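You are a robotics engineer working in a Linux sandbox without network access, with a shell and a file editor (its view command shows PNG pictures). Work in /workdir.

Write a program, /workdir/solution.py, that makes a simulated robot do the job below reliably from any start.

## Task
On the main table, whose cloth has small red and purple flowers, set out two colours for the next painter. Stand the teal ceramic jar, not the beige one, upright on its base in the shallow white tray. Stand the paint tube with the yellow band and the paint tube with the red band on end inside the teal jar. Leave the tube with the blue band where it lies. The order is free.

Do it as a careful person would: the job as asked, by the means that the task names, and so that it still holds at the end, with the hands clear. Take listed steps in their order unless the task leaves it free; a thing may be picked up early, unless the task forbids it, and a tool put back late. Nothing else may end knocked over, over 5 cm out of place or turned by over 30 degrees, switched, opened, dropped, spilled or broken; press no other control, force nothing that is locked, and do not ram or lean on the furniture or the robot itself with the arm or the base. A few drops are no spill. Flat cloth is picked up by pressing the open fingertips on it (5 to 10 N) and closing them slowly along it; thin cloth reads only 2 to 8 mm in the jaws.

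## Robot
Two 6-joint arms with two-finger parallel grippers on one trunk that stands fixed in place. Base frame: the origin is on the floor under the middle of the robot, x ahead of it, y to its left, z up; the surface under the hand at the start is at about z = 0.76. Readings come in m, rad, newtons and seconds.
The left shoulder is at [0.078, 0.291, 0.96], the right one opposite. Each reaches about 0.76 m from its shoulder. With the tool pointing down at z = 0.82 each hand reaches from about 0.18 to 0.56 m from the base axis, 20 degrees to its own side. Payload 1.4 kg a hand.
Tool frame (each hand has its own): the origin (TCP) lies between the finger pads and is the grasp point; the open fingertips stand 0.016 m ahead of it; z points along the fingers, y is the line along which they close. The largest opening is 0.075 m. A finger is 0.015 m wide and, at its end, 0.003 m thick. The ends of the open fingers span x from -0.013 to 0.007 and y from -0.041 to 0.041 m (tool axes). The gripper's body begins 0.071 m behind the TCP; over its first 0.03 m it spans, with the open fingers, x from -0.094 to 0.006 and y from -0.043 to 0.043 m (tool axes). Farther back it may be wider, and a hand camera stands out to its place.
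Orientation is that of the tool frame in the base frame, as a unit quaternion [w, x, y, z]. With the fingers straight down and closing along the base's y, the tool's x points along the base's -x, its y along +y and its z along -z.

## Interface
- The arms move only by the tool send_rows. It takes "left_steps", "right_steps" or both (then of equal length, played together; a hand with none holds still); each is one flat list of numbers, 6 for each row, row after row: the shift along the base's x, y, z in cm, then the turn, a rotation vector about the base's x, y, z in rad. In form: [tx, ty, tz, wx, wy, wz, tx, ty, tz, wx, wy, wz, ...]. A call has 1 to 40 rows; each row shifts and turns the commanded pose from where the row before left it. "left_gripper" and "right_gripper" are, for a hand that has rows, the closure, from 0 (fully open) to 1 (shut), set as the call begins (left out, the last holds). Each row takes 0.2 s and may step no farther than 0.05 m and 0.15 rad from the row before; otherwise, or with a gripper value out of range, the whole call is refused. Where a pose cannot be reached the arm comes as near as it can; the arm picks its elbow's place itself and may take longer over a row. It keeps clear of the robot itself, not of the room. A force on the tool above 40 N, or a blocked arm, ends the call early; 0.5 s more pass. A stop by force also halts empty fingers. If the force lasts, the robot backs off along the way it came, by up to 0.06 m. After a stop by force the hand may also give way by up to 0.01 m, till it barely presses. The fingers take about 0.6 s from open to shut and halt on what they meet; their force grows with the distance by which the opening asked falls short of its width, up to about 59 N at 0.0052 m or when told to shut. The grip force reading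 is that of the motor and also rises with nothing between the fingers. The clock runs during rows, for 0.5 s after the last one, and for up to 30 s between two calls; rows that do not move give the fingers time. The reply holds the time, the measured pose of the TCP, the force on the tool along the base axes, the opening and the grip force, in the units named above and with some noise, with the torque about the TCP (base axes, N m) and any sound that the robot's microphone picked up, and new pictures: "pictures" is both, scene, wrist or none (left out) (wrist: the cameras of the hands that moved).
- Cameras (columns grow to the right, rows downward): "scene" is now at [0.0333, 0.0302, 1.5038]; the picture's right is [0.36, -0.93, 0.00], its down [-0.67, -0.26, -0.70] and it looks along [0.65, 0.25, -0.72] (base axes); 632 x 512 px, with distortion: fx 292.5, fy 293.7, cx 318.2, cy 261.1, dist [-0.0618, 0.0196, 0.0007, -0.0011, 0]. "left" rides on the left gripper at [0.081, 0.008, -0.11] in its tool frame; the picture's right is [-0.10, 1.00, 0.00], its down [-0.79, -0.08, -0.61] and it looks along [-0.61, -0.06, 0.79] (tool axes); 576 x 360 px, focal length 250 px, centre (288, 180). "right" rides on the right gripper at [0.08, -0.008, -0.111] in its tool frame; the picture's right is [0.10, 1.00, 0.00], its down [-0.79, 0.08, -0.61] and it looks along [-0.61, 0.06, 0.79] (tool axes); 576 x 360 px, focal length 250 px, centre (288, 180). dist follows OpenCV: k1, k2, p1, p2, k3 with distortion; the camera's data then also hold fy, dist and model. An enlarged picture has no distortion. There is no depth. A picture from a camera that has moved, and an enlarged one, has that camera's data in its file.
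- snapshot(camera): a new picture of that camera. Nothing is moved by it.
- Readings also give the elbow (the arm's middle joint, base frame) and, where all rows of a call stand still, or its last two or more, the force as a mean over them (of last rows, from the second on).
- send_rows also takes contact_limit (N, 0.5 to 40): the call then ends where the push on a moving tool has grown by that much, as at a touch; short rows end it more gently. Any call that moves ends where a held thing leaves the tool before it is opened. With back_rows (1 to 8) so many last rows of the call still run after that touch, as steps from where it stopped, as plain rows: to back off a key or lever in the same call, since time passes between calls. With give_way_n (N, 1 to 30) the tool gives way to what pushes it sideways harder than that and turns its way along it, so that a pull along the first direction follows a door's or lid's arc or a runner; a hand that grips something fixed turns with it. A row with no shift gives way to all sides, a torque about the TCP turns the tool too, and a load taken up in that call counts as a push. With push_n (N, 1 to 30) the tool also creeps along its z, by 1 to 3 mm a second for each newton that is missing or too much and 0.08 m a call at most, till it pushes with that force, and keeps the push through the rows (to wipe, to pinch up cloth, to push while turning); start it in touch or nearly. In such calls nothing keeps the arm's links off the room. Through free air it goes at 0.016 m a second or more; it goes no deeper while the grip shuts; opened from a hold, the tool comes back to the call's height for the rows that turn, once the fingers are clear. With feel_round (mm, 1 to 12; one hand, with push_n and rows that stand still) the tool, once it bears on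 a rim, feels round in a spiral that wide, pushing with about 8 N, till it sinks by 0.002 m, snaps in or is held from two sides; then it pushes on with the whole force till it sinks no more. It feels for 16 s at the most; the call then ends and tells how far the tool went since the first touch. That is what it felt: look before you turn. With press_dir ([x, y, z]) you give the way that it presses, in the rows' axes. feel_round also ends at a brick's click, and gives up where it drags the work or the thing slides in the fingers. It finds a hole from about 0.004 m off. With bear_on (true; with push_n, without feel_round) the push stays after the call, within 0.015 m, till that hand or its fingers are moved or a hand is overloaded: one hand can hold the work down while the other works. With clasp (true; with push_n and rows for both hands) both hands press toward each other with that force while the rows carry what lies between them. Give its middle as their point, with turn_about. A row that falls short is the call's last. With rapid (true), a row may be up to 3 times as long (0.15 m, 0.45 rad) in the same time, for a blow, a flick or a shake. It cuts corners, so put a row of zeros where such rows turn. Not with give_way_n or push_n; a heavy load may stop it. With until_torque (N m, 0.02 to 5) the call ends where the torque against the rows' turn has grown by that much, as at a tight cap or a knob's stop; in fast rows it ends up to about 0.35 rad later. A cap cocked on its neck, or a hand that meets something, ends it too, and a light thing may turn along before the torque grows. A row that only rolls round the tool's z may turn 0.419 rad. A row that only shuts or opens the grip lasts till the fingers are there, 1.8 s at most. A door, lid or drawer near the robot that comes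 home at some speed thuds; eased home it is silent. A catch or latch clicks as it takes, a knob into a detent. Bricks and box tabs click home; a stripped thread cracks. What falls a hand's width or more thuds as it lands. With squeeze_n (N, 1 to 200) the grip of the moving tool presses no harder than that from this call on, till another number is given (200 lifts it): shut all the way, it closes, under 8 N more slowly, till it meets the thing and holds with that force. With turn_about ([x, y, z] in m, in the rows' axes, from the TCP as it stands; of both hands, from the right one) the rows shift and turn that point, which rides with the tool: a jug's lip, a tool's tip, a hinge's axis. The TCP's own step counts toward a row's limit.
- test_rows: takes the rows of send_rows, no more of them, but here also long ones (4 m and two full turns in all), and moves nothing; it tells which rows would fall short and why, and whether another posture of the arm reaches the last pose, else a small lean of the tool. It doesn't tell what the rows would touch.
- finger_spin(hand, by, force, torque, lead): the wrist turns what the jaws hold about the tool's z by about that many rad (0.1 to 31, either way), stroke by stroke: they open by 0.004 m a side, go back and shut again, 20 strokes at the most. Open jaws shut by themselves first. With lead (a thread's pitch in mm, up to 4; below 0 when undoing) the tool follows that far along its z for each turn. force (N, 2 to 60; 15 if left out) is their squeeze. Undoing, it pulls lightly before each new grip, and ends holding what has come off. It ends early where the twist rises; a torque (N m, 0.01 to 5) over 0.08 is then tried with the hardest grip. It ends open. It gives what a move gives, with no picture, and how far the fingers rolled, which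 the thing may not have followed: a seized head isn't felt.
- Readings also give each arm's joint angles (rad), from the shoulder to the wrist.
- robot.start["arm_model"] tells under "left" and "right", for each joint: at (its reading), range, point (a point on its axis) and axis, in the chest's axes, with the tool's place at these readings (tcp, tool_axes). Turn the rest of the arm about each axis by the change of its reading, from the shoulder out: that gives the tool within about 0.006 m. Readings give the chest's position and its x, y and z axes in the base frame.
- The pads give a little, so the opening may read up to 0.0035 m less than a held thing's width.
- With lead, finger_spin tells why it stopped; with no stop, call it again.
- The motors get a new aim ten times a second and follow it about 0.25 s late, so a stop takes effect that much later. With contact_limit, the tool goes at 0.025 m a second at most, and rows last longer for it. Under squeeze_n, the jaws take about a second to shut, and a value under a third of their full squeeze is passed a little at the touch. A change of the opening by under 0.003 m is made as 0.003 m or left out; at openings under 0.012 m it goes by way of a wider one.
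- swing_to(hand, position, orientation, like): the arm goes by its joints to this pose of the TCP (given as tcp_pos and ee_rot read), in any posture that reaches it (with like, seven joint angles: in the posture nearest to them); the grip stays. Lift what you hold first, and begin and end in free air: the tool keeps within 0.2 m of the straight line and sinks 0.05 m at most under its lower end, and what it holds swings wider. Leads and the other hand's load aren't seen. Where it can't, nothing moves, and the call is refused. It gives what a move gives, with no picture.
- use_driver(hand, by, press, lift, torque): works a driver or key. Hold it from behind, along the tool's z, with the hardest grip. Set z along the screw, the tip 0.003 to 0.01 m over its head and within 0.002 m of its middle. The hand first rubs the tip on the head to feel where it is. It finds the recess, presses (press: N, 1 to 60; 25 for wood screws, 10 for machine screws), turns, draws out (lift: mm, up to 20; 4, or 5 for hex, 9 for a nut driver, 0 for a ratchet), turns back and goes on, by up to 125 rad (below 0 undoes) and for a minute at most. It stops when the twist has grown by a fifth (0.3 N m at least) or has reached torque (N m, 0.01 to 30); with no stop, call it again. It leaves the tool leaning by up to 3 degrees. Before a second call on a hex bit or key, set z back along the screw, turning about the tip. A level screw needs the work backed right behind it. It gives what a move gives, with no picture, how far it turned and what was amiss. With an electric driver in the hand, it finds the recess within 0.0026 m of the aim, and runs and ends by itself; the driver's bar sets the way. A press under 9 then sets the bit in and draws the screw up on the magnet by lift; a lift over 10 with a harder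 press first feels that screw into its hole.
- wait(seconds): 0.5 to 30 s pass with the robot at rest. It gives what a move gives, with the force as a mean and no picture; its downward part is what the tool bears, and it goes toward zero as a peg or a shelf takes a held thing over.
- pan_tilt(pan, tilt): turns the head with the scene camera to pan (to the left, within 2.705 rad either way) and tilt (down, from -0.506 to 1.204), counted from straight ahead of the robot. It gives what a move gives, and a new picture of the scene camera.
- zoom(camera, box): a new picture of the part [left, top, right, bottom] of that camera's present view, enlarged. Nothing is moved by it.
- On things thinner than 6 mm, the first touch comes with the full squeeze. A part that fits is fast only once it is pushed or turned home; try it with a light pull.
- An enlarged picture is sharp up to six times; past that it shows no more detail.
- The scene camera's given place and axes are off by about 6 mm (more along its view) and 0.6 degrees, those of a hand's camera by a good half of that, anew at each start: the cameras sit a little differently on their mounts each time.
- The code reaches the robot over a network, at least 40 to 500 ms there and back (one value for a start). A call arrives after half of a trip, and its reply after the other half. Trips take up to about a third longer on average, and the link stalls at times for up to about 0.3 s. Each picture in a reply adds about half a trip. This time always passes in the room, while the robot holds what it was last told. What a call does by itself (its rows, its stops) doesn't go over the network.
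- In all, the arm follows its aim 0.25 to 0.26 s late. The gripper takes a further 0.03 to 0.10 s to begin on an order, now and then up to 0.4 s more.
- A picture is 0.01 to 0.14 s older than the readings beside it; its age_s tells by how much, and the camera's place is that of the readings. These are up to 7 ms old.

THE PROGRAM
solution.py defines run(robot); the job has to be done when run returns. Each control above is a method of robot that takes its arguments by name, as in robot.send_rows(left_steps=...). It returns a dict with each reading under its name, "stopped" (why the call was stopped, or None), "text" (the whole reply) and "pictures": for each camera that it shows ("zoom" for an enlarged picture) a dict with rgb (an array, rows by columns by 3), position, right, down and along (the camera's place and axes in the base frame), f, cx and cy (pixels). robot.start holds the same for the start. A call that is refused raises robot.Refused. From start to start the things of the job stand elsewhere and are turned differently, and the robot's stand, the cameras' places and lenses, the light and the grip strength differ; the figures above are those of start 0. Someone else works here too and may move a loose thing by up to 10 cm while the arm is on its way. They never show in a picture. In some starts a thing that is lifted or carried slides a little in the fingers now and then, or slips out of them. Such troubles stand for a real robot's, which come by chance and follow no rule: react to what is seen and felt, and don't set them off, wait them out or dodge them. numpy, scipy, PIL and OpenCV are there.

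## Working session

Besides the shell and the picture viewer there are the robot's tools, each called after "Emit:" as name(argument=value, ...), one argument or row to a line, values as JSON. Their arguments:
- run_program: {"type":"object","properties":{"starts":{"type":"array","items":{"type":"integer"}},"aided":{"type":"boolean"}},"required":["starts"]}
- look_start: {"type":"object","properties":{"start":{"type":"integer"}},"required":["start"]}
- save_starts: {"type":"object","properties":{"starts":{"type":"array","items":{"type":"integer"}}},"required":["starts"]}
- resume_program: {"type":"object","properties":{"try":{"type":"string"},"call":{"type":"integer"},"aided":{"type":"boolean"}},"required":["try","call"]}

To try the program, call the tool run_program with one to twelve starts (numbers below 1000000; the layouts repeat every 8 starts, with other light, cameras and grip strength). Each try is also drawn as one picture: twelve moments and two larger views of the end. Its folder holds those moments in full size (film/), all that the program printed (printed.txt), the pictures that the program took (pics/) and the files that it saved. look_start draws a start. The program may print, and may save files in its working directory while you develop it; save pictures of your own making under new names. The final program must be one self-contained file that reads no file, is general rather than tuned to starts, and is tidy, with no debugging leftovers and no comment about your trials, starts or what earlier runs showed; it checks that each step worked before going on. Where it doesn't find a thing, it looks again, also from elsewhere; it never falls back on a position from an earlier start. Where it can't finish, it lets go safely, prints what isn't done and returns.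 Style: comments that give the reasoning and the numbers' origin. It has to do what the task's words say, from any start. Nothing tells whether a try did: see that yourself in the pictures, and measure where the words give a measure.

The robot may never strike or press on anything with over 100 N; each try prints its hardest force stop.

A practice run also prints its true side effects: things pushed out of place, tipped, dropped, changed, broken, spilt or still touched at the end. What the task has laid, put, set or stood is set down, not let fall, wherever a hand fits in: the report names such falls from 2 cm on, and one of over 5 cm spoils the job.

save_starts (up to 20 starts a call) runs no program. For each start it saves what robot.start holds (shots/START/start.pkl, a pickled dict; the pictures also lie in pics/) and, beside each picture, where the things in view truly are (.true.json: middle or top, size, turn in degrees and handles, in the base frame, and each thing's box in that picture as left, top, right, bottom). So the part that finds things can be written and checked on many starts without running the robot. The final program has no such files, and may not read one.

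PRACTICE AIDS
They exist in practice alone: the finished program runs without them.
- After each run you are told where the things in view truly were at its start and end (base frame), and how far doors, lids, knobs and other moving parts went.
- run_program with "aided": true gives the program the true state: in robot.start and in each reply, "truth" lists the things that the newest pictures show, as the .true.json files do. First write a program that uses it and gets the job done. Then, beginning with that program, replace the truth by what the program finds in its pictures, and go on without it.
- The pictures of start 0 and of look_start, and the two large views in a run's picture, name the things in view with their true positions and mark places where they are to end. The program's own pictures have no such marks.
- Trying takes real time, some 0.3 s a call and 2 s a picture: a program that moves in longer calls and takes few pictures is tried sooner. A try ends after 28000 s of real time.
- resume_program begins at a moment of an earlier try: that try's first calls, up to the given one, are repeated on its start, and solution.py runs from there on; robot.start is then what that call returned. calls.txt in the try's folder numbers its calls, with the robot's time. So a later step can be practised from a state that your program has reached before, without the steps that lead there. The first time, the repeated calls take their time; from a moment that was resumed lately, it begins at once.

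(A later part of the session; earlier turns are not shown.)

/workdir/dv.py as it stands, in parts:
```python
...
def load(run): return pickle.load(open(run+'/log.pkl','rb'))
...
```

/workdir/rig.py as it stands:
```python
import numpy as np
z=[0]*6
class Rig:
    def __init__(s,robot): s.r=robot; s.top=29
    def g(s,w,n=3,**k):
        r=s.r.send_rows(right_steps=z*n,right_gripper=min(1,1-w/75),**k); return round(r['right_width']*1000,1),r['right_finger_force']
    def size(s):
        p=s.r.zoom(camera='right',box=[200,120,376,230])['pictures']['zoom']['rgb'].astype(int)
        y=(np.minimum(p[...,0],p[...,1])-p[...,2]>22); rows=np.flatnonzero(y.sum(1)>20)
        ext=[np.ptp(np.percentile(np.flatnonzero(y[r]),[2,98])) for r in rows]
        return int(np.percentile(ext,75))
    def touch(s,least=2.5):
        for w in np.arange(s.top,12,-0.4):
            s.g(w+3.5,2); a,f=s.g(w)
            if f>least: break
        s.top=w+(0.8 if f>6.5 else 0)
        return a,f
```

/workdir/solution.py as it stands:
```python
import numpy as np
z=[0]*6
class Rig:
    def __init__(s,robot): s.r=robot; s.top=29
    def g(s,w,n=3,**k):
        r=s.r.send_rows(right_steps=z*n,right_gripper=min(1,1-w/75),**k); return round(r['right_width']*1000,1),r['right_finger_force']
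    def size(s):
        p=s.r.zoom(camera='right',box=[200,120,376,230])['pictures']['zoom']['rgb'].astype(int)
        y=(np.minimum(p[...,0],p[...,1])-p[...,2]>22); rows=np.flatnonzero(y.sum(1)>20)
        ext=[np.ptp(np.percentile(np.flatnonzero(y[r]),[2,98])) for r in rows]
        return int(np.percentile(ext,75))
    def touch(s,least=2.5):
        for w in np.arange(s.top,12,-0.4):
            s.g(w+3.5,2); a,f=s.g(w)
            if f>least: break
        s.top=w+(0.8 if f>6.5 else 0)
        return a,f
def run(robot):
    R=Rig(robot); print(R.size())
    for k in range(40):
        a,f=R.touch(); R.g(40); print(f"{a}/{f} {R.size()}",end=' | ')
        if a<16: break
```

```bash
cd /workdir && cat src/b_view.py src/c_things.py; cat dv.py
```

```text
# ---------------------------------------------------------------- pictures

class View:
    """A picture without distortion, and the pose of its camera (right, down, along)."""

    def __init__(self, picture):
        axes = np.c_[picture["right"], picture["down"], picture["along"]]
        self.pose = Pose(picture["position"], Rotation.from_matrix(axes).as_matrix())
        self.K = np.array([[picture["f"], 0, picture["cx"] - 0.5],
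                           [0, picture.get("fy", picture["f"]), picture["cy"] - 0.5],
                           [0, 0, 1]])
        self.rgb = np.ascontiguousarray(picture["rgb"])
        if picture.get("dist") is not None:
            self.rgb = cv2.undistort(self.rgb, self.K, np.array(picture["dist"], float))
        self.size = self.rgb.shape[1::-1]
        self.cues = {}

    def project(self, points):
        d = (np.asarray(points) - self.pose.p) @ self.pose.R @ self.K.T
        return d[..., :2] / np.maximum(d[..., 2:], 1e-3)

    def shows(self, pixels, border=0):
        return np.all((pixels >= border) & (pixels <= np.array(self.size) - 1 - border), axis=-1)

    def rays(self, pixels):
        pixels = np.asarray(pixels, float)
        ones = np.ones(pixels.shape[:-1] + (1,))
        return np.concatenate([pixels, ones], -1) @ np.linalg.inv(self.K).T @ self.pose.R.T

    def at_height(self, pixels, z):
        d = self.rays(pixels)
        return self.pose.p + d * (z - self.pose.p[2]) / d[..., 2:]

    def homography(self, z):
        """From (x, y) on the level plane at height z to pixels."""
        return self.K @ self.pose.R.T @ np.c_[[1, 0, 0], [0, 1, 0], UP * z - self.pose.p]

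    def cue(self, name):
        """How much each pixel shows a colour, 0 to about 1, whatever the light."""
        if not self.cues:
            rgb = cv2.GaussianBlur(self.rgb.astype(np.float32), (0, 0), 0.8)
            # The bright, nearly grey pixels are cloth or wall: they give white.
            flat = rgb[::4, ::4].reshape(-1, 3)
            low, high = flat.min(1), flat.max(1)
            pale = flat[(low >= np.percentile(low, 70)) & (high < 1.35 * low + 5)]
            rgb /= np.median(pale, 0) if len(pale) > 50 else np.percentile(high, 90)
            r, g, b = cv2.split(rgb)
            top = rgb.max(2)
            scale = np.maximum(top, 0.3)          # no colour is read from dark noise
            self.cues = {"red": (r - np.maximum(g, b) - np.abs(g - b)) / scale,
                         "yellow": (np.minimum(r, g) - b - np.abs(r - g)) / scale,
                         "blue": (b - np.maximum(r, g)) / scale,
                         "teal": (np.minimum(g, b) - r) / scale / 0.2,
                         "black": 1 - top / 0.6}
            self.cues = {k: np.clip(c, 0, 1) for k, c in self.cues.items()}
            self.cues["white"] = rgb.min(2)
            # Where the jar's glaze mirrors something white it is hardly teal, but still dark.
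            self.cues["glaze"] = 0.6 * (self.cues["teal"] + np.clip(1 - rgb.min(2), 0, 0.6))
        return self.cues[name]

    def sample(self, name, pixels):
        """A cue's values at pixels; 0 outside the picture."""
        grid = np.clip(pixels, -99, 9999).astype(np.float32).reshape(-1, pixels.shape[-2], 2)
        return cv2.remap(self.cue(name), grid, None, cv2.INTER_LINEAR).reshape(pixels.shape[:-1])

    def blobs(self, name, level):
        """Middles and areas (pixels) of the patches of a colour."""
        mask = cv2.morphologyEx((self.cue(name) > level).astype(np.uint8), cv2.MORPH_CLOSE,
                                np.ones((5, 5), np.uint8))
        _, _, stats, middles = cv2.connectedComponentsWithStats(mask)
        return zip(middles[1:], stats[1:, cv2.CC_STAT_AREA])

    def pixel_size(self, point):
        return (point - self.pose.p) @ self.pose.R[:, 2] / self.K[0, 0]


def vertex(a, b, c):
    """Where the parabola through three equally spaced values peaks, from the middle one."""
    return np.clip((a - c) / (2 * (a - 2 * b + c) - 1e-9), -0.5, 0.5)


class Cloth:
    """A flat map of the flowered cloth, by which a hand's camera finds its true pose."""

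    CELLS = np.array([[0, 0.001, 0.15], [0.001, 0, -0.65], [0, 0, 1]])   # 1 mm a cell
    SIZE = (1300, 1000)

    def __init__(self, views):
        self.map = np.zeros(self.SIZE[::-1], np.float32)
        self.known = np.zeros(self.SIZE[::-1], np.uint8)
        for view in views:
            grey = view.cue("white")
            warped, inside = (self.from_above(view, a, TABLE) for a in (grey, np.ones_like(grey)))
            blend = cv2.distanceTransform((inside > 0.999).astype(np.uint8), cv2.DIST_L2, 3) / 20
            blend = np.where(self.known, np.minimum(blend, 1), blend > 0)
            self.map += blend * (warped - self.map)
            self.known |= inside > 0.999

    @classmethod
    def from_above(cls, view, image, z):
        return cv2.warpPerspective(image, view.homography(z) @ cls.CELLS, cls.SIZE,
                                   flags=cv2.INTER_LINEAR | cv2.WARP_INVERSE_MAP)

    def cut_out(self, view, points):
        """Forget the part of the map that a thing hides in view: it is not flat cloth."""
        shadow = view.at_height(view.project(points), TABLE)
        cells = np.c_[shadow[:, :2], np.ones(len(shadow))] @ np.linalg.inv(self.CELLS).T
        cv2.fillConvexPoly(self.known, cv2.convexHull(cells[:, :2].astype(np.int32)), 0)

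    def match(self, view, scale, half, reach):
        """Points of the cloth, and the pixels at which view shows them."""
        back = np.linalg.inv(view.homography(TABLE) @ self.CELLS)
        expected, known = (cv2.warpPerspective(a, back, view.size,
                                               flags=cv2.INTER_LINEAR | cv2.WARP_INVERSE_MAP)
                           for a in (self.map, self.known.astype(np.float32)))
        rays = view.rays(np.dstack(np.meshgrid(*map(np.arange, view.size))))
        known *= rays[..., 2] < -0.2 * norm(rays, axis=2)    # not at a grazing angle
        seen, expected, known = (
            cv2.resize(a, None, fx=scale, fy=scale, interpolation=cv2.INTER_AREA)
            for a in (view.cue("white"), expected, known))
        usable = cv2.erode((known > 0.99).astype(np.uint8), np.ones((2 * half + 1,) * 2, np.uint8),
                           borderValue=0)
        corners = cv2.goodFeaturesToTrack(expected, 250, 0.02, 0.8 * half, mask=usable,
                                          blockSize=half)
        pairs = []
        for x, y in [] if corners is None else corners[:, 0].astype(int):
            x0, y0 = max(x - half - reach, 0), max(y - half - reach, 0)
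            score = cv2.matchTemplate(seen[y0:y + half + reach + 1, x0:x + half + reach + 1],
                                      expected[y - half:y + half + 1, x - half:x + half + 1],
                                      cv2.TM_CCOEFF_NORMED)
            _, best, _, (i, j) = cv2.minMaxLoc(score)
            if best > 0.75 and 0 < i < score.shape[1] - 1 and 0 < j < score.shape[0] - 1:
                pairs.append([[x, y], [x0 + half + i + vertex(*score[j, i - 1:i + 2]),
                                       y0 + half + j + vertex(*score[j - 1:j + 2, i])]])
        pairs = (np.reshape(pairs, (-1, 2, 2)) + 0.5) / scale - 0.5
        return view.at_height(pairs[:, 0], TABLE), pairs[:, 1]

    def locate(self, view):
        """Put view.pose right. Returns the matches, or None if too little cloth shows."""
        guess, trial = view.pose, copy.copy(view)

        def misfit(step):
            trial.pose = guess.plus(step)
            return np.r_[(trial.project(points) - pixels).ravel(), step[:3] / 0.02, step[3:] / 0.1]

        # The first search spans 56 px, which is 12 degrees; then the fine ones follow.
        for scale, half, reach in ((0.5, 10, 28), (1, 13, 7), (1, 13, 3)):
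            points, pixels = self.match(trial, scale, half, reach)
            if len(points) >= 8 and scale < 1:
                agree = cv2.findHomography(trial.project(points), pixels, cv2.RANSAC, 3.0)[1]
                points, pixels = points[agree.ravel() > 0], pixels[agree.ravel() > 0]
            if len(points) < 8:
                return None
            step = least_squares(misfit, trial.pose.minus(guess), loss="cauchy",
                                 f_scale=0.5 / scale ** 2, x_scale=[1, 1, 1, 4, 4, 4]).x
            good = norm(misfit(step)[:-6].reshape(-1, 2), axis=1) < 1.2
        if good.sum() < 20 or np.ptp(pixels[good, 0]) < 200:
            return None
        view.pose = trial.pose
        return points[good], pixels[good]


# ---------------------------------------------------------------- the things

def along_outline(corners, count):
    """Points spread evenly along a closed outline."""
    closed = np.vstack([corners, corners[:1]])
    run = np.r_[0, np.cumsum(norm(np.diff(closed, axis=0), axis=1))]
    at = np.linspace(0, run[-1], count, endpoint=False)
    return np.stack([np.interp(at, run, c) for c in closed.T], 1)


def silhouette(points, pixels, count):
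    hull = cv2.convexHull(pixels.astype(np.float32), returnPoints=False).ravel()
    return along_outline(points[hull], count)


class Thing:
    """A rigid shape with a pose, which is fitted to the colour edges in pictures."""

    SEARCH = 0.008    # how far off a first guess of the pose may be
    GLARE = 0.0       # a gap this wide in its colour is a highlight, not an edge
    pose = None
    quality = 0.0     # the share of the outline in view at which an edge was found

    def outlines(self, view):
        """Yields (cue, closed outline in the thing's frame, which of its points to use)."""
        raise NotImplementedError

    def level(self, pose):
        """The like pose in which it rests on the cloth."""
        return Pose([*pose.p[:2], TABLE], turn(UP * bearing(pose.R[:, 0])))

    def edges(self, view, reach):
        """Looks across the outline, up to reach metres each way, for the cue's edge."""
        size = max(view.pixel_size(self.pose.p), 1e-4)
        # Highlights mislead only a wide search; closing them blurs the edge for a fine one.
        glare = int(self.GLARE / size) // 2 * 2 + 1 if reach > 0.003 else 1
        reach = int(np.clip(reach / size, 2, 60))
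        steps = np.arange(-reach - 4, reach + 5)
        wider = np.arange(steps[0] - glare, steps[-1] + glare + 1)
        for cue, points, use in self.outlines(view):
            pixels = view.project(self.pose(points))
            ahead = np.roll(pixels, -1, 0) - np.roll(pixels, 1, 0)
            outward = np.c_[ahead[:, 1], -ahead[:, 0]] / (norm(ahead, axis=1)[:, None] + 1e-9)
            outward *= np.sign(cv2.contourArea(pixels.astype(np.float32), oriented=True))
            lines = pixels[:, None] + wider[:, None] * outward[:, None]
            use = use & view.shows(pixels, 5)
            profile = grey_closing(view.sample(cue, lines), (1, glare))
            lines, profile = lines[:, glare:-glare], profile[:, glare:-glare]
            # The fall of the cue over four pixels; of two edges the nearer is preferred.
            fall = profile[:, :-4] - profile[:, 4:] + profile[:, 1:-3] - profile[:, 3:-1]
            fall *= view.shows(lines[:, 4:]) * (1 - 0.4 * (steps[2:-2] / (reach + 2)) ** 2)
            row, k = np.arange(len(fall)), fall[:, 1:-1].argmax(1) + 1
            offset = steps[k + 2] + vertex(fall[row, k - 1], fall[row, k], fall[row, k + 1])
            found = pixels + offset[:, None] * outward
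            # An edge against something black may be a finger in front: it counts less.
            weight = np.where(view.sample("black", found + 4 * outward) > 0.35, 0.35, 1.0)
            hit = use & (fall[row, k] > 0.2)
            yield points[hit], found[hit], outward[hit], weight[hit], use.sum()

    def fit(self, views, slack, search=0.008):
        """Fits the pose to edges that lie up to `search` metres from where it has them.

        slack: how far it may be expected to shift and turn, along and about the base axes.
        """
        start, slack = self.pose, np.array(slack, float) + 1e-9
        x = np.zeros(6)

        def gaps(pose):
            return np.concatenate([((view.project(pose(points)) - found) * outward).sum(1)
                                   * view.pixel_size(start.p)
                                   for view, points, found, outward, _, _ in edges])

        def misfit(x):
            # Cauchy's loss, so that false and hidden edges have little say.
            gap = gaps(start.plus(x * slack)) / (0.25 * reach)
            return np.r_[weight * np.sign(gap) * np.sqrt(np.log1p(gap ** 2)), 0.5 * x]

        self.quality = 0.0
        for reach in np.geomspace(search, 0.0015, 5):
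            edges = [(view,) + e for view in views for e in self.edges(view, reach)]
            if sum(len(e[1]) for e in edges) < 12:
                self.pose = start
                return 0.0
            weight = np.concatenate([e[4] for e in edges])
            x = least_squares(misfit, x, method="lm", max_nfev=100).x
            self.pose = start.plus(x * slack)
        self.quality = (np.abs(gaps(self.pose)) < 0.0012).sum() / sum(e[5] for e in edges)
        return self.quality


ON_TABLE = (0.03, 0.03, 0, 0, 0, 0.5)      # slack of a thing that rests on a level top


class Jar(Thing):
    """The teal jar; origin under the middle of its base, z along its axis.

    The sizes are measured in enlarged pictures.
    """

    HEIGHT, TOP, FOOT, WALL, FLOOR = 0.131, 0.043, 0.0355, 0.003, 0.004
    WEIGHT = 4.0      # N, by how far it makes the arm sag
    SEARCH, GLARE = 0.02, 0.008
    name = "teal jar"

    def corners(self):
        return np.vstack([ring(self.FOOT, 0.001), ring(self.TOP, self.HEIGHT)])

    def outlines(self, view):
        corners = self.corners()
        yield "glaze", silhouette(corners, view.project(self.pose(corners)), 120), np.ones(120, bool)
        # Seen from above, the near rim parts the dark inside from the paler outside.
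        eye, rim = self.pose.inv()(view.pose.p), ring(self.TOP - 0.0015, self.HEIGHT, 60)
        if eye[2] - self.HEIGHT > 0.3 * norm(eye[:2]):
            yield "glaze", rim, rim[:, :2] @ unit(eye[:2]) > 0.4 * self.TOP

    def radius(self, height):
        return np.interp(height, (0, self.HEIGHT), (self.FOOT, self.TOP))

    def surface(self):
        return np.vstack([ring(self.radius(z), z) for z in np.linspace(0, self.HEIGHT, 24)])

    def middle(self):
        return self.pose(UP * self.HEIGHT / 2)

    def guesses(self, view):
        for pixel, area in view.blobs("teal", 0.45):
            spot = view.at_height(pixel, TABLE + self.HEIGHT / 2)
            if 0.3 < area * view.pixel_size(spot) ** 2 / (2 * self.TOP * self.HEIGHT) < 2:
                yield Pose(spot - UP * self.HEIGHT / 2)


class Tube(Thing):
    """A paint tube; origin in the middle of its crimped end, x to the cap, y along the crimp.

    The sizes are measured in enlarged pictures. The body is round at the shoulder and
    flattens evenly into the crimp.
    """

    LENGTH, SHOULDER, BAND, CAP = 0.104, 0.084, (0.043, 0.0663), (0.0895, 0.102)
    RADIUS, CAP_RADIUS, CRIMP = 0.011, 0.007, (0.017, 0.001)
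    REST, SLOPE = 0.005, deg(4)      # lying, it rests on its shoulder and its crimp

    def __init__(self, colour):
        self.colour, self.name = colour, colour + " tube"

    def section(self, s, angles=np.linspace(0, 2 * np.pi, 48, endpoint=False)):
        wide, thick = (np.interp(s, (0.004, self.SHOULDER), (c, self.RADIUS)) for c in self.CRIMP)
        return np.c_[np.full(len(angles), s), wide * np.cos(angles), thick * np.sin(angles)]

    def cap(self):
        return np.vstack([ring(self.CAP_RADIUS, s, 16)[:, [2, 0, 1]] for s in self.CAP])

    def corners(self):
        return np.vstack([self.section(0), self.section(self.SHOULDER), self.cap()])

    def surface(self):
        return np.vstack([self.section(s)[::3] for s in np.linspace(0, self.SHOULDER, 18)]
                         + [self.cap()])

    def middle(self):
        return self.pose([np.mean(self.BAND), 0, 0])

    def outlines(self, view):
        near, far = (self.section(s) for s in self.BAND)
        normal = np.cross(np.roll(near + far, -1, 0) - np.roll(near + far, 1, 0), far - near)
        facing = ((self.pose.inv()(view.pose.p) - near) * normal).sum(1) > 0
        if 8 < facing.sum() < len(facing):
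            first = np.flatnonzero(facing & ~np.roll(facing, 1))[0]
            arc = (first + np.arange(facing.sum())) % len(facing)
            yield (self.colour, along_outline(np.vstack([near[arc], far[arc[::-1]]]), 60),
                   np.ones(60, bool))
        # The cap has a clear edge only where it stands out past the body.
        cap = silhouette(self.cap(), view.project(self.pose(self.cap())), 36)
        body = view.project(self.pose(self.corners()[:96])).astype(np.float32)
        body = cv2.convexHull(body)
        yield "black", cap, np.array([cv2.pointPolygonTest(body, tuple(p), True) < -2
                                      for p in view.project(self.pose(cap))])

    def lying(self, spot, yaw):
        """The pose of a tube that lies with its band at spot, the cap towards yaw."""
        R = turn(UP * yaw) @ turn([0, -self.SLOPE, 0])
        return Pose([*(spot - R[:, 0] * np.mean(self.BAND))[:2], TABLE + self.REST], R)

    def level(self, pose):
        return self.lying(pose([np.mean(self.BAND), 0, 0]), bearing(pose.R[:, 0]))

    def guesses(self, view):
        # Points on the upper side: the band, the white label on both sides of it, the cap.
        top = np.linspace(0.25, 0.75, 5) * np.pi
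        band = np.vstack([self.section(s, top) for s in (0.047, 0.055, 0.062)])
        label = np.vstack([self.section(s, top) for s in (0.012, 0.03, 0.072, 0.078)])
        cap = np.c_[np.linspace(0.093, 0.101, 5), np.zeros(5), np.zeros(5)]
        # Glare splits the band at a high level, flowers join it at a low one: try both.
        for pixel, area in [b for level in (0.28, 0.48) for b in view.blobs(self.colour, level)]:
            spot = view.at_height(pixel, TABLE + 0.013)
            if 0.25 < area * view.pixel_size(spot) ** 2 / 0.025 ** 2 < 1.5:
                poses = [self.lying(spot, yaw) for yaw in deg(np.arange(0, 360, 5))]
                black, white, colour = (
                    view.sample(cue, view.project([p(points) for p in poses])).clip(0, most).mean(1)
                    for cue, points, most in (("black", cap, 0.6), ("white", label, 0.9),
                                              (self.colour, band, 0.5)))
                best = np.argmax(black + white + colour)
                if black[best] > 0.3 and white[best] > 0.55 and colour[best] > 0.3:
                    yield poses[best]


class Tray(Thing):
    """The white tray; origin under its middle, x along its length.

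    White on white, it is known by its rim: a thin bright line above shaded walls.
    The sizes are those of that line, measured in enlarged pictures.
    """

    HALF, HEIGHT, FLOOR = np.array([0.0981, 0.0681]), 0.025, 0.003
    INSIDE = np.array([0.09, 0.06])      # half the floor's length and width
    name = "white tray"

    def corners(self):
        x, y = self.HALF + 0.002
        return np.array(list(itertools.product((-x, x), (-y, y), (0, self.HEIGHT))))

    def surface(self):
        rim = along_outline(self.corners()[[1, 3, 7, 5]], 140)
        return np.vstack([rim - UP * drop for drop in (0, 0.008, 0.016)])

    def middle(self):
        return self.pose(UP * self.HEIGHT / 2)

    def rim(self, count):
        """Points on the straight parts of the rim, and the outward direction at each."""
        points, outward = [], []
        for axis, sign in itertools.product((0, 1), (-1, 1)):
            side = np.full((count, 3), self.HEIGHT)
            side[:, axis] = sign * self.HALF[axis]
            side[:, 1 - axis] = np.linspace(-1, 1, count) * (self.HALF[1 - axis] - 0.015)
            points.append(side)
            outward.append(np.tile(sign * np.eye(3)[axis], (count, 1)))
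        return np.vstack(points), np.vstack(outward)

    def edges(self, view, reach):
        points, outward = self.rim(25)
        step = 0.0005
        offsets = np.arange(-round(reach / step) - 7, round(reach / step) + 8) * step
        lines = view.project(self.pose(points[:, None] + offsets[:, None] * outward[:, None]))
        profile = view.sample("white", lines)
        ridge = profile[:, 6:-6] - np.maximum(profile[:, :-12], profile[:, 12:])
        row, k = np.arange(len(ridge)), ridge[:, 1:-1].argmax(1) + 1
        found = lines[row, k + 6]
        across = view.project(self.pose(points + 0.001 * np.cross(UP, outward)))
        across -= view.project(self.pose(points))
        normal = np.c_[across[:, 1], -across[:, 0]] / (norm(across, axis=1)[:, None] + 1e-9)
        use = view.shows(found, 5)
        hit = use & (ridge[row, k] > 0.03)
        yield points[hit], found[hit], normal[hit], np.ones(hit.sum()), use.sum()

    def seen_scale(self, view):
        """The tray's size as view shows it, over its true size; None if a side is hidden."""
        points, found = next(self.edges(view, 0.005))[:2]
        found = self.pose.inv()(view.at_height(found, TABLE + self.HEIGHT))
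        sides = [sign * found[points[:, axis] == sign * self.HALF[axis], axis]
                 for axis, sign in itertools.product((0, 1), (-1, 1))]
        if min(map(len, sides)) < 8:
            return None
        return sum(map(np.median, sides)) / (2 * self.HALF.sum())

    def guesses(self, view):
        """The best places for a rectangle of thin bright lines with a plain inside."""
        grey = Cloth.from_above(view, view.cue("white"), TABLE + self.HEIGHT)
        ridge = cv2.morphologyEx(grey, cv2.MORPH_TOPHAT, np.ones((7, 7), np.uint8))
        ink = cv2.morphologyEx(grey, cv2.MORPH_BLACKHAT, np.ones((15, 15), np.uint8))
        ridge, ink = (cv2.resize(np.minimum(a / 0.12, 1), None, fx=0.25, fy=0.25,
                                 interpolation=cv2.INTER_AREA) for a in (ridge, ink))
        points = self.rim(60)[0]
        inside = np.array(list(itertools.product(*(np.arange(0.025 - h, h - 0.025, 0.003)
                                                   for h in self.HALF), [0])))
        found = []
        for yaw in deg(np.arange(0, 180, 3)):
            score = 0
            for image, where, sign in ((ridge, points, 1), (ink, inside, -1)):
                kernel = np.zeros((65, 65), np.float32)      # cells of 4 mm
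                cells = np.rint(where @ turn(UP * yaw).T / 0.004).astype(int) + 32
                kernel[cells[:, 0], cells[:, 1]] = 1
                score = score + sign * cv2.filter2D(image, -1, kernel / kernel.sum())
            _, best, _, cell = cv2.minMaxLoc(score)
            spot = Cloth.CELLS @ [4 * cell[0] + 1.5, 4 * cell[1] + 1.5, 1]
            found.append((best, Pose([spot[0], spot[1], TABLE], turn(UP * yaw))))
        for _, pose in sorted(found, key=lambda f: -f[0])[:3]:
            yield pose


import pickle,numpy as np,cv2
import clean as S
from clean import *
np.set_printoptions(precision=4,suppress=True,linewidth=190)
def draw(view,things,im=None,col=(255,0,255)):
    im=view.rgb.copy() if im is None else im
    for t in things:
        if t.pose is None: continue
        if isinstance(t,Tray): L=[t.rim(25)[0]]
        else: L=[o[1][o[2]] for o in t.outlines(view)]
        if isinstance(t,Tube): L.append(t.section(0))
        for P in L:
            for u,v in view.project(t.pose(P)): cv2.circle(im,(int(round(u*4)),int(round(v*4))),3,col,-1,shift=2)
    return im
def grey(a): return np.dstack([(np.clip(a,0,1)*255).astype(np.uint8)]*3)
def save(name,ims,cols=3,scale=1.0):
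    h=max(i.shape[0] for i in ims); w=max(i.shape[1] for i in ims); rows=-(-len(ims)//cols)
    M=np.zeros((rows*h,cols*w,3),np.uint8)
    for k,i in enumerate(ims): M[k//cols*h:k//cols*h+i.shape[0],k%cols*w:k%cols*w+i.shape[1]]=i
    cv2.imwrite(name,cv2.resize(M,None,fx=scale,fy=scale,interpolation=cv2.INTER_AREA)[...,::-1])
def load(run): return pickle.load(open(run+'/log.pkl','rb'))
def pic(L,i):
    p=L[i][2]['pictures']; return View(p[list(p)[0]])
class Replay:
    Refused=RuntimeError
    def __init__(s,L): s.L=L; s.start=L[0][2]; s.i=0
    def __getattr__(s,name):
        def call(**kw):
            s.i+=1
            if s.i>=len(s.L) or s.L[s.i][0]!=name: raise StopIteration(f'{s.i} {name}')
            return s.L[s.i][2]
        return call
def calibrated(L):
    J=Job(Replay(L)); J.calibrate(); return J
def sview(J,L,i):
    p=L[i][2]['pictures']; return J.scene_view(p[list(p)[0]])
def mkview(rgb,K,p,R):
    v=View.__new__(View); v.rgb,v.K,v.pose,v.size,v.cues=rgb,K,Pose(p,R),rgb.shape[1::-1],{}; return v
def mkthing(name): return Jar() if 'jar' in name else Tray() if 'tray' in name else Tube(name.split()[0])
def fits(run): return load(run)[0][1]['fits']
def showfit(f,k=-1):
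    v=mkview(*f['views'][k]); t=mkthing(f['name']); t.pose=Pose(*f['before']); im=draw(v,[t],col=(255,255,0)); t.pose=Pose(*f['after']); return draw(v,[t],im)
```

```bash
cd /workdir && cat rig.py - > solution.py <<'EOF'

def run(robot):
    R=Rig(robot); out=[]
    w=29.5; total=0
    for block in range(8):
        # first order that loads the tube at all
        seq=[]
        while w>13:
            R.g(w+3.5,2); a,f=R.g(w); seq.append(f"{w:.1f}:{a}/{f}")
            if f>2.0: break
            w-=0.25
        print('probe',*seq[-5:])
        if w<=13: break
        fs=[]
        for k in range(50):
            R.g(w+3.5,2); a,f=R.g(w); fs.append(f); total+=1
            if f<1.0 and k and fs[-2]<1.0: break
        print(' rep',round(w,2),len(fs),*fs[:8],'..',*fs[-6:],'size',R.size())
        if len(fs)==50: w-=0.5
        if total>170: break
EOF
```

```text
(no output)
```

Emit:
resume_program(
  try="047_start14",
  call=62,
)

```text
start 14: the program ran to its end; ended at 449 s after 303 calls; force stops 0; side effects: table tube broken; table tube is still touched; picture: runs/064_start14/film.png
truly, at the start (base frame, m): brush jar middle [0.78, 0.16, 0.825], turned 90.0 degrees; white paint tray top [0.58, 0.16, 0.763], turned 90.0 degrees; lemon yellow paint tube middle [0.518, -0.05, 0.771], turned -174.0 degrees; cadmium red paint tube middle [0.518, -0.1, 0.771], turned 178.0 degrees; ultramarine paint tube middle [0.518, -0.149, 0.771], turned 170.0 degrees; drawing pencil middle [0.52, -0.34, 0.764], turned 110.0 degrees; paint tray middle [0.58, 0.16, 0.772], turned 90.0 degrees
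truly, at the end (base frame, m): brush jar middle [0.59, 0.158, 0.829], turned 85.0 degrees; white paint tray top [0.58, 0.16, 0.763], turned 90.0 degrees; lemon yellow paint tube middle [0.517, -0.05, 0.772], turned -174.0 degrees; brush jar top [0.59, 0.158, 0.768], turned 85.0 degrees; cadmium red paint tube middle [0.518, -0.1, 0.771], turned 178.0 degrees; ultramarine paint tube middle [0.518, -0.149, 0.771], turned 170.0 degrees; silk flower sprig middle [0.72, -0.05, 0.78], turned 100.0 degrees; paint tray middle [0.58, 0.16, 0.772], turned 90.0 degrees; red ink pad middle [0.74, -0.28, 0.767], turned 90.0 degrees; price card middle [0.68, -0.44, 0.76], turned 90.0 degrees; sold stamp middle [0.88, -0.3, 0.796], turned 90.0 degrees
probe 28.5:28.0/0.3 28.2:28.1/0.2 28.0:28.1/0.0 27.8:28.1/0.0 27.5:27.6/3.3
 rep 27.5 5 1.1 1.2 7.6 0.1 0.2 .. 1.1 1.2 7.6 0.1 0.2 size 159
probe 27.5:27.6/0.3 27.2:27.6/0.1 27.0:27.1/2.5
 rep 27.0 3 1.5 0.0 0.1 .. 1.5 0.0 0.1 size 129
probe 23.8:24.2/0.0 23.5:23.3/0.2 23.2:23.3/0.3 23.0:23.4/0.3 22.8:22.9/2.9
 rep 22.75 2 0.1 0.0 .. 0.1 0.0 size 111
probe 20.2:20.6/0.0 20.0:19.8/1.1 19.8:19.9/0.6 19.5:19.9/0.0 19.2:19.4/2.8
 rep 19.25 2 0.0 0.2 .. 0.0 0.2 size 88
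probe 17.2:17.3/0.1 17.0:17.3/0.1 16.8:16.6/1.3 16.5:16.8/0.8 16.2:16.4/3.7
 rep 16.25 9 1.4 11.3 3.7 1.7 11.3 3.2 32.2 0.1 .. 1.7 11.3 3.2 32.2 0.1 0.1 size 70
probe 14.8:15.0/0.1 14.5:14.2/1.5 14.2:14.2/0.2 14.0:14.3/0.4 13.8:13.8/3.5
 rep 13.75 6 1.8 46.4 1.8 1.2 0.5 0.2 .. 1.8 46.4 1.8 1.2 0.5 0.2 size 71
probe 13.8:14.2/0.0 13.5:13.6/3.1
 rep 13.5 50 1.0 0.7 11.3 11.4 11.5 11.6 10.6 11.1 .. 49.1 2.1 49.6 2.1 49.1 1.8 size 69
probe
```

```bash
cd /workdir && cat rig.py - > solution.py <<'EOF'

def run(robot):
    R=Rig(robot); out=[]
    w=29.5; total=0
    for up,n in ((8,25),(8,25),(6,25),(3.5,10)):
        seq=[]
        while w>13:
            R.g(w+up,2); a,f=R.g(w); seq.append(f"{w:.1f}:{a}/{f}")
            if f>2.0: break
            w-=0.25
        print('probe',*seq[-5:])
        if w<=13: break
        fs=[]
        for k in range(n):
            o,_=R.g(w+up,2); a,f=R.g(w); fs.append(f"{o}>{a}/{f}"); total+=1
            if f<0.6 and k>2: break
        print(' rep',up,round(w,2),len(fs),*fs,'size',R.size())
        w-=0.25
EOF
```

```text
(no output)
```

Emit:
resume_program(
  try="047_start14",
  call=62,
)

```text
start 14: the program ran to its end; ended at 377 s after 188 calls; force stops 0; side effects: table tube broken; table tube is still touched; picture: runs/065_start14/film.png
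truly, at the start (base frame, m): brush jar middle [0.78, 0.16, 0.825], turned 90.0 degrees; white paint tray top [0.58, 0.16, 0.763], turned 90.0 degrees; lemon yellow paint tube middle [0.518, -0.05, 0.771], turned -174.0 degrees; cadmium red paint tube middle [0.518, -0.1, 0.771], turned 178.0 degrees; ultramarine paint tube middle [0.518, -0.149, 0.771], turned 170.0 degrees; drawing pencil middle [0.52, -0.34, 0.764], turned 110.0 degrees; paint tray middle [0.58, 0.16, 0.772], turned 90.0 degrees
truly, at the end (base frame, m): brush jar middle [0.59, 0.158, 0.829], turned 85.0 degrees; white paint tray top [0.58, 0.16, 0.763], turned 90.0 degrees; lemon yellow paint tube middle [0.516, -0.051, 0.772], turned -175.0 degrees; brush jar top [0.59, 0.158, 0.768], turned 85.0 degrees; cadmium red paint tube middle [0.518, -0.1, 0.771], turned 178.0 degrees; ultramarine paint tube middle [0.518, -0.149, 0.771], turned 170.0 degrees; silk flower sprig middle [0.72, -0.05, 0.78], turned 100.0 degrees; paint tray middle [0.58, 0.16, 0.772], turned 90.0 degrees; red ink pad middle [0.74, -0.28, 0.767], turned 90.0 degrees; price card middle [0.68, -0.44, 0.76], turned 90.0 degrees; sold stamp middle [0.88, -0.3, 0.796], turned 90.0 degrees
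probe 28.5:28.0/0.3 28.2:28.1/0.9 28.0:28.1/0.0 27.8:28.1/0.5 27.5:27.6/2.6
 rep 8 27.5 5 35.6>27.8/1.6 35.8>27.8/0.7 35.9>26.4/8.7 35.4>27.5/0.6 35.5>27.6/0.0 size 162
probe 22.8:22.4/0.8 22.5:22.4/0.4 22.2:22.6/0.1 22.0:22.6/0.4 21.8:22.0/3.8
 rep 8 21.75 25 30.0>21.4/12.0 29.4>22.0/3.4 30.0>21.4/12.3 29.4>22.0/3.5 30.0>21.4/12.5 29.4>22.0/3.3 30.0>21.4/12.5 29.4>22.0/3.5 30.0>21.5/12.5 29.5>22.0/3.2 30.0>21.5/12.0 29.5>22.0/3.4 30.0>21.5/12.1 29.5>22.1/2.9 30.1>21.5/12.6 29.5>22.1/3.1 30.1>21.5/12.3 29.5>22.1/3.3 30.1>21.5/12.0 29.5>22.1/2.7 30.1>21.5/12.5 29.5>22.1/3.8 30.1>21.6/12.2 29.6>22.1/3.5 30.1>21.6/0.0 size 102
probe 19.0:18.6/0.1 18.8:18.6/0.1 18.5:18.6/0.1 18.2:18.6/0.0 18.0:18.1/3.2
 rep 6 18.0 4 24.1>18.2/1.0 24.2>18.4/0.5 24.4>18.4/0.5 24.4>18.5/0.1 size 111
probe 17.8:18.1/3.6
 rep 3.5 17.75 10 21.1>17.6/12.5 21.6>18.1/3.6 21.1>17.6/12.7 21.6>18.1/3.6 21.1>17.6/12.8 21.6>18.1/3.2 21.1>17.6/12.9 21.6>18.1/3.1 21.1>17.6/12.4 21.6>18.1/3.2 size 110
```

```bash
cd /workdir && cat rig.py - > solution.py <<'EOF'

def run(robot):
    import pickle
    rng=np.random.default_rng(1); D=[]
    def g(w,n=3):
        r=robot.send_rows(left_steps=z*n,left_gripper=1-w/75); D.append((w,r['left_width']*1000,r['left_finger_force'],r['t']))
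    w=50
    for k in range(120):
        d=rng.uniform(3.2,10)*rng.choice([-1,1])
        if not 15<w+d<45: d=-d
        if not 15<w+d<45: d=30-w
        w=w+d; g(w)
    for k in range(60):
        d=rng.uniform(0.2,3.2)*rng.choice([-1,1])
        if not 15<w+d<45: d=-d
        w=w+d; g(w)
    for k in range(10): g(w)
    pickle.dump(D,open('D.pkl','wb'))
EOF
```

```text
(no output)
```

Emit:
resume_program(
  try="047_start14",
  call=62,
)

```text
start 14: the program ran to its end; ended at 359 s after 190 calls; force stops 0; side effects: none; picture: runs/066_start14/film.png
truly, at the start (base frame, m): brush jar middle [0.78, 0.16, 0.825], turned 90.0 degrees; white paint tray top [0.58, 0.16, 0.763], turned 90.0 degrees; lemon yellow paint tube middle [0.518, -0.05, 0.771], turned -174.0 degrees; cadmium red paint tube middle [0.518, -0.1, 0.771], turned 178.0 degrees; ultramarine paint tube middle [0.518, -0.149, 0.771], turned 170.0 degrees; drawing pencil middle [0.52, -0.34, 0.764], turned 110.0 degrees; paint tray middle [0.58, 0.16, 0.772], turned 90.0 degrees
truly, at the end (base frame, m): brush jar middle [0.59, 0.158, 0.829], turned 85.0 degrees; white paint tray top [0.58, 0.16, 0.763], turned 90.0 degrees; lemon yellow paint tube middle [0.518, -0.05, 0.771], turned -174.0 degrees; brush jar top [0.59, 0.158, 0.768], turned 85.0 degrees; cadmium red paint tube middle [0.518, -0.1, 0.771], turned 178.0 degrees; ultramarine paint tube middle [0.518, -0.149, 0.771], turned 170.0 degrees; silk flower sprig middle [0.72, -0.05, 0.78], turned 100.0 degrees; paint tray middle [0.58, 0.16, 0.772], turned 90.0 degrees; red ink pad middle [0.74, -0.28, 0.767], turned 90.0 degrees; price card middle [0.68, -0.44, 0.76], turned 90.0 degrees;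 sold stamp middle [0.88, -0.3, 0.796], turned 90.0 degrees
```

```bash
cd /workdir && python3 -c "
import pickle,numpy as np,glob
np.set_printoptions(precision=2,suppress=True,linewidth=170)
D=np.array(pickle.load(open(sorted(glob.glob('runs/066*/**/D.pkl',recursive=True))[0],'rb')))
o,m=D[:,0],D[:,1]
for k in list(range(1,45))+list(range(120,150))+list(range(180,190)): print(k,'order %.2f meas %.2f err %+.2f | want %+.2f got %+.2f dord %+.2f dt %.2f'%(o[k],m[k],m[k]-o[k],o[k]-m[k-1],m[k]-m[k-1],o[k]-o[k-1],D[k,3]-D[k-1,3]))
"
```

```text
1 order 39.14 meas 39.50 err +0.36 | want -4.26 got -3.90 dord -4.18 dt 1.40
2 order 29.49 meas 29.50 err +0.01 | want -10.01 got -10.00 dord -9.65 dt 1.40
3 order 23.41 meas 23.50 err +0.09 | want -6.09 got -6.00 dord -6.08 dt 1.40
4 order 32.24 meas 32.50 err +0.26 | want +8.74 got +9.00 dord +8.83 dt 1.50
5 order 25.30 meas 25.40 err +0.10 | want -7.20 got -7.10 dord -6.94 dt 1.20
6 order 28.69 meas 28.60 err -0.09 | want +3.29 got +3.20 dord +3.39 dt 1.20
7 order 35.55 meas 35.50 err -0.05 | want +6.95 got +6.90 dord +6.86 dt 1.20
8 order 30.11 meas 30.50 err +0.39 | want -5.39 got -5.00 dord -5.44 dt 1.40
9 order 35.37 meas 35.50 err +0.13 | want +4.87 got +5.00 dord +5.26 dt 1.50
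10 order 41.65 meas 41.50 err -0.15 | want +6.15 got +6.00 dord +6.28 dt 1.40
11 order 35.71 meas 35.50 err -0.21 | want -5.79 got -6.00 dord -5.94 dt 1.20
12 order 40.29 meas 40.60 err +0.31 | want +4.79 got +5.10 dord +4.58 dt 1.40
13 order 31.99 meas 31.40 err -0.59 | want -8.61 got -9.20 dord -8.30 dt 1.40
14 order 26.88 meas 26.50 err -0.38 | want -4.52 got -4.90 dord -5.11 dt 1.40
15 order 17.02 meas 16.60 err -0.42 | want -9.48 got -9.90 dord -9.87 dt 1.50
16 order 26.75 meas 26.50 err -0.25 | want +10.15 got +9.90 dord +9.74 dt 1.40
17 order 33.63 meas 33.50 err -0.13 | want +7.13 got +7.00 dord +6.88 dt 1.40
18 order 38.72 meas 38.50 err -0.22 | want +5.22 got +5.00 dord +5.08 dt 1.40
19 order 28.92 meas 28.60 err -0.32 | want -9.58 got -9.90 dord -9.80 dt 1.50
20 order 22.21 meas 22.60 err +0.39 | want -6.39 got -6.00 dord -6.71 dt 1.40
21 order 29.65 meas 29.50 err -0.15 | want +7.05 got +6.90 dord +7.44 dt 1.40
22 order 21.17 meas 21.50 err +0.33 | want -8.33 got -8.00 dord -8.48 dt 1.40
23 order 30.61 meas 30.50 err -0.11 | want +9.11 got +9.00 dord +9.44 dt 1.40
24 order 34.08 meas 34.60 err +0.52 | want +3.58 got +4.10 dord +3.47 dt 1.30
25 order 40.40 meas 40.60 err +0.20 | want +5.80 got +6.00 dord +6.32 dt 1.60
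26 order 36.78 meas 36.50 err -0.28 | want -3.82 got -4.10 dord -3.62 dt 1.20
27 order 27.78 meas 27.50 err -0.28 | want -8.72 got -9.00 dord -9.00 dt 1.50
28 order 35.01 meas 34.60 err -0.41 | want +7.51 got +7.10 dord +7.23 dt 1.40
29 order 26.10 meas 26.50 err +0.40 | want -8.50 got -8.10 dord -8.91 dt 1.40
30 order 32.77 meas 32.50 err -0.27 | want +6.27 got +6.00 dord +6.66 dt 1.70
31 order 41.09 meas 41.50 err +0.41 | want +8.59 got +9.00 dord +8.32 dt 1.40
32 order 36.88 meas 36.50 err -0.38 | want -4.62 got -5.00 dord -4.21 dt 1.20
33 order 44.73 meas 44.50 err -0.23 | want +8.23 got +8.00 dord +7.85 dt 1.50
34 order 36.17 meas 36.50 err +0.33 | want -8.33 got -8.00 dord -8.55 dt 1.20
35 order 27.52 meas 27.50 err -0.02 | want -8.98 got -9.00 dord -8.66 dt 1.20
36 order 23.02 meas 22.60 err -0.42 | want -4.48 got -4.90 dord -4.50 dt 1.40
37 order 32.03 meas 31.40 err -0.63 | want +9.43 got +8.80 dord +9.02 dt 1.40
38 order 41.09 meas 41.50 err +0.41 | want +9.69 got +10.10 dord +9.06 dt 1.40
39 order 34.68 meas 34.60 err -0.08 | want -6.82 got -6.90 dord -6.41 dt 1.50
40 order 39.74 meas 39.50 err -0.24 | want +5.14 got +4.90 dord +5.06 dt 1.40
41 order 32.15 meas 32.50 err +0.35 | want -7.35 got -7.00 dord -7.59 dt 1.20
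42 order 24.06 meas 24.50 err +0.44 | want -8.44 got -8.00 dord -8.10 dt 1.40
43 order 29.17 meas 29.50 err +0.33 | want +4.67 got +5.00 dord +5.12 dt 1.40
44 order 33.84 meas 33.50 err -0.34 | want +4.34 got +4.00 dord +4.66 dt 1.50
120 order 40.95 meas 41.50 err +0.55 | want +2.45 got +3.00 dord +2.44 dt 1.20
121 order 40.12 meas 41.50 err +1.38 | want -1.38 got +0.00 dord -0.83 dt 1.20
122 order 37.20 meas 37.40 err +0.20 | want -4.30 got -4.10 dord -2.92 dt 1.40
123 order 36.09 meas 37.40 err +1.31 | want -1.31 got +0.00 dord -1.11 dt 1.30
124 order 32.89 meas 32.50 err -0.39 | want -4.51 got -4.90 dord -3.20 dt 1.20
125 order 30.15 meas 29.50 err -0.65 | want -2.35 got -3.00 dord -2.75 dt 1.20
126 order 28.13 meas 29.50 err +1.37 | want -1.37 got +0.00 dord -2.02 dt 1.20
127 order 30.22 meas 29.50 err -0.72 | want +0.72 got +0.00 dord +2.09 dt 1.20
128 order 31.51 meas 32.50 err +0.99 | want +2.01 got +3.00 dord +1.29 dt 1.30
129 order 31.79 meas 32.50 err +0.71 | want -0.71 got +0.00 dord +0.28 dt 1.20
130 order 30.25 meas 29.50 err -0.75 | want -2.25 got -3.00 dord -1.54 dt 1.20
131 order 28.62 meas 29.50 err +0.88 | want -0.88 got +0.00 dord -1.63 dt 1.20
132 order 28.03 meas 29.50 err +1.47 | want -1.47 got +0.00 dord -0.58 dt 1.30
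133 order 26.15 meas 26.50 err +0.35 | want -3.35 got -3.00 dord -1.89 dt 1.20
134 order 27.51 meas 26.50 err -1.01 | want +1.01 got +0.00 dord +1.36 dt 1.20
135 order 29.53 meas 29.50 err -0.03 | want +3.03 got +3.00 dord +2.02 dt 1.20
136 order 26.74 meas 26.50 err -0.24 | want -2.76 got -3.00 dord -2.78 dt 1.30
137 order 28.75 meas 29.50 err +0.75 | want +2.25 got +3.00 dord +2.01 dt 1.20
138 order 27.69 meas 26.50 err -1.19 | want -1.81 got -3.00 dord -1.06 dt 1.20
139 order 28.64 meas 29.50 err +0.86 | want +2.14 got +3.00 dord +0.95 dt 1.20
140 order 29.07 meas 29.50 err +0.43 | want -0.43 got +0.00 dord +0.43 dt 1.30
141 order 30.89 meas 29.50 err -1.39 | want +1.39 got +0.00 dord +1.82 dt 1.20
142 order 28.36 meas 29.50 err +1.14 | want -1.14 got +0.00 dord -2.52 dt 1.20
143 order 30.40 meas 29.50 err -0.90 | want +0.90 got +0.00 dord +2.03 dt 1.20
144 order 30.70 meas 29.50 err -1.20 | want +1.20 got +0.00 dord +0.30 dt 1.20
145 order 28.48 meas 29.50 err +1.02 | want -1.02 got +0.00 dord -2.22 dt 1.20
146 order 30.39 meas 29.50 err -0.89 | want +0.89 got +0.00 dord +1.91 dt 1.30
147 order 27.33 meas 26.50 err -0.83 | want -2.17 got -3.00 dord -3.06 dt 1.20
148 order 27.99 meas 26.50 err -1.49 | want +1.49 got +0.00 dord +0.66 dt 1.20
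149 order 28.63 meas 29.50 err +0.87 | want +2.13 got +3.00 dord +0.63 dt 1.20
180 order 26.25 meas 26.50 err +0.25 | want -0.25 got +0.00 dord +0.00 dt 1.20
181 order 26.25 meas 26.50 err +0.25 | want -0.25 got +0.00 dord +0.00 dt 1.20
182 order 26.25 meas 26.50 err +0.25 | want -0.25 got +0.00 dord +0.00 dt 1.20
183 order 26.25 meas 26.50 err +0.25 | want -0.25 got +0.00 dord +0.00 dt 1.20
184 order 26.25 meas 26.50 err +0.25 | want -0.25 got +0.00 dord +0.00 dt 1.20
185 order 26.25 meas 26.50 err +0.25 | want -0.25 got +0.00 dord +0.00 dt 1.30
186 order 26.25 meas 26.50 err +0.25 | want -0.25 got +0.00 dord +0.00 dt 1.20
187 order 26.25 meas 26.50 err +0.25 | want -0.25 got +0.00 dord +0.00 dt 1.20
188 order 26.25 meas 26.50 err +0.25 | want -0.25 got +0.00 dord +0.00 dt 1.30
189 order 26.25 meas 26.50 err +0.25 | want -0.25 got +0.00 dord +0.00 dt 1.20
```

```bash
cd /workdir && cat rig.py - > solution.py <<'EOF'

def run(robot):
    R=Rig(robot); rng=np.random.default_rng(2)
    for k in range(30):
        R.g(44); a,f=R.g(rng.uniform(30.5,33)); seq=[]
        for _ in range(8):
            a,f=R.g(a-1.8); seq.append(f"{a}/{f}")
            if f>4: break
            a,f=R.g(a+(5 if f>1.2 else 4)); a,f=R.g(a-3)
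        a2,f2=R.g(a+0.3,6) if k%2 else (0,0)
        print(k,*seq,'|',a2,f2)
    print(R.size())
EOF
```

```text
(no output)
```

Emit:
resume_program(
  try="047_start14",
  call=62,
)

```text
start 14: the program ran to its end; ended at 1107 s after 776 calls; force stops 0; side effects: none; picture: runs/067_start14/film.png
truly, at the start (base frame, m): brush jar middle [0.78, 0.16, 0.825], turned 90.0 degrees; white paint tray top [0.58, 0.16, 0.763], turned 90.0 degrees; lemon yellow paint tube middle [0.518, -0.05, 0.771], turned -174.0 degrees; cadmium red paint tube middle [0.518, -0.1, 0.771], turned 178.0 degrees; ultramarine paint tube middle [0.518, -0.149, 0.771], turned 170.0 degrees; drawing pencil middle [0.52, -0.34, 0.764], turned 110.0 degrees; paint tray middle [0.58, 0.16, 0.772], turned 90.0 degrees
truly, at the end (base frame, m): brush jar middle [0.59, 0.158, 0.829], turned 85.0 degrees; white paint tray top [0.58, 0.16, 0.763], turned 90.0 degrees; lemon yellow paint tube middle [0.518, -0.049, 0.772], turned -173.0 degrees; brush jar top [0.59, 0.158, 0.768], turned 85.0 degrees; cadmium red paint tube middle [0.518, -0.1, 0.771], turned 178.0 degrees; ultramarine paint tube middle [0.518, -0.149, 0.771], turned 170.0 degrees; silk flower sprig middle [0.72, -0.05, 0.78], turned 100.0 degrees; paint tray middle [0.58, 0.16, 0.772], turned 90.0 degrees; red ink pad middle [0.74, -0.28, 0.767], turned 90.0 degrees; price card middle [0.68, -0.44, 0.76], turned 90.0 degrees; sold stamp middle [0.88, -0.3, 0.796], turned 90.0 degrees
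0 28.0/0.5 27.2/6.5 | 0 0
1 31.2/0.0 32.2/0.3 33.2/0.0 34.2/0.1 35.2/0.0 36.2/0.0 37.2/0.0 38.2/0.1 | 39.2 0.0
2 32.2/0.2 33.2/0.0 34.2/0.1 35.2/0.0 36.2/0.0 37.2/0.0 38.2/0.1 39.2/0.1 | 0 0
3 31.2/0.1 32.2/0.1 33.2/0.0 34.2/0.1 35.2/0.0 36.2/0.1 37.2/0.0 38.2/0.1 | 39.2 0.1
4 32.2/0.1 33.2/0.1 34.2/0.1 35.2/0.0 36.2/0.1 37.2/0.1 38.2/0.1 39.2/0.1 | 0 0
5 32.2/0.0 33.2/0.1 34.2/0.1 35.2/0.1 36.2/0.1 37.2/0.0 38.2/0.0 39.2/0.1 | 40.2 0.1
6 31.2/0.0 32.2/0.1 33.2/0.1 34.2/0.0 35.2/0.0 36.2/0.2 37.2/0.1 38.2/0.0 | 0 0
7 31.2/0.0 32.2/0.0 33.2/0.0 34.2/0.0 35.2/0.1 36.2/0.1 37.2/0.1 38.2/0.1 | 39.2 0.0
8 31.2/0.1 32.2/0.0 33.2/0.0 34.2/0.0 35.2/0.2 36.2/0.0 37.2/0.0 38.2/0.0 | 0 0
9 32.2/0.1 33.2/0.0 34.2/0.1 35.2/0.0 36.2/0.0 37.2/0.0 38.2/0.1 39.2/0.0 | 40.2 0.1
10 32.2/0.0 33.2/0.1 34.2/0.1 35.2/0.1 36.2/0.1 37.2/0.0 38.2/0.0 39.2/0.0 | 0 0
11 31.2/0.0 32.2/0.0 33.2/0.1 34.2/0.1 35.2/0.0 36.2/0.0 37.2/0.1 38.2/0.0 | 39.2 0.0
12 31.2/0.0 32.2/0.1 33.2/0.1 34.2/0.0 35.2/0.0 36.2/0.1 37.2/0.1 38.2/0.1 | 0 0
13 32.2/0.0 33.2/0.0 34.2/0.1 35.2/0.2 36.2/0.1 37.2/0.0 38.2/0.1 39.2/0.0 | 40.2 0.0
14 31.2/0.1 32.2/0.1 33.2/0.0 34.2/0.1 35.2/0.0 36.2/0.0 37.2/0.1 38.2/0.0 | 0 0
15 32.2/0.1 33.2/0.0 34.2/0.1 35.2/0.1 36.2/0.0 37.2/0.1 38.2/0.2 39.2/0.1 | 40.2 0.0
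16 33.2/0.3 34.2/0.1 35.2/0.2 36.2/0.0 37.2/0.0 38.2/0.1 39.2/0.1 40.2/0.1 | 0 0
17 32.2/0.0 33.2/0.0 34.2/0.1 35.2/0.1 36.2/0.1 37.2/0.1 38.2/0.0 39.2/0.1 | 40.2 0.0
18 31.2/0.0 32.2/0.1 33.2/0.1 34.2/0.1 35.2/0.1 36.2/0.1 37.2/0.0 38.2/0.0 | 0 0
19 31.2/0.0 32.2/0.0 33.2/0.1 34.2/0.1 35.2/0.1 36.2/0.0 37.2/0.1 38.2/0.0 | 39.2 0.1
20 31.2/0.1 32.2/0.0 33.2/0.1 34.2/0.0 35.2/0.0 36.2/0.1 37.2/0.1 38.2/0.0 | 0 0
21 32.2/0.0 33.2/0.0 34.2/0.1 35.2/0.1 36.2/0.0 37.2/0.0 38.2/0.1 39.2/0.0 | 40.2 0.1
22 33.2/0.1 34.2/0.1 35.2/0.1 36.2/0.1 37.2/0.1 38.2/0.0 39.2/0.0 40.2/0.0 | 0 0
23 32.2/0.0 33.2/0.0 34.2/0.1 35.2/0.1 36.2/0.1 37.2/0.0 38.2/0.1 39.2/0.0 | 40.2 0.1
24 31.2/0.1 32.2/0.1 33.2/0.1 34.2/0.0 35.2/0.2 36.2/0.1 37.2/0.1 38.2/0.0 | 0 0
25 33.2/0.0 34.2/0.0 35.2/0.1 36.2/0.2 37.2/0.1 38.2/0.0 39.2/0.0 40.2/0.0 | 41.2 0.1
26 31.2/0.2 32.2/0.1 33.2/0.1 34.2/0.2 35.2/0.0 36.2/0.1 37.2/0.1 38.2/0.0 | 0 0
27 32.2/0.0 33.2/0.1 34.2/0.1 35.2/0.1 36.2/0.0 37.2/0.1 38.2/0.1 39.2/0.1 | 40.2 0.1
28 31.2/0.0 32.2/0.0 33.2/0.1 34.2/0.1 35.2/0.0 36.2/0.0 37.2/0.0 38.2/0.0 | 0 0
29 31.2/0.1 32.2/0.0 33.2/0.0 34.2/0.1 35.2/0.1 36.2/0.1 37.2/0.1 38.2/0.0 | 39.2 0.0
140
```

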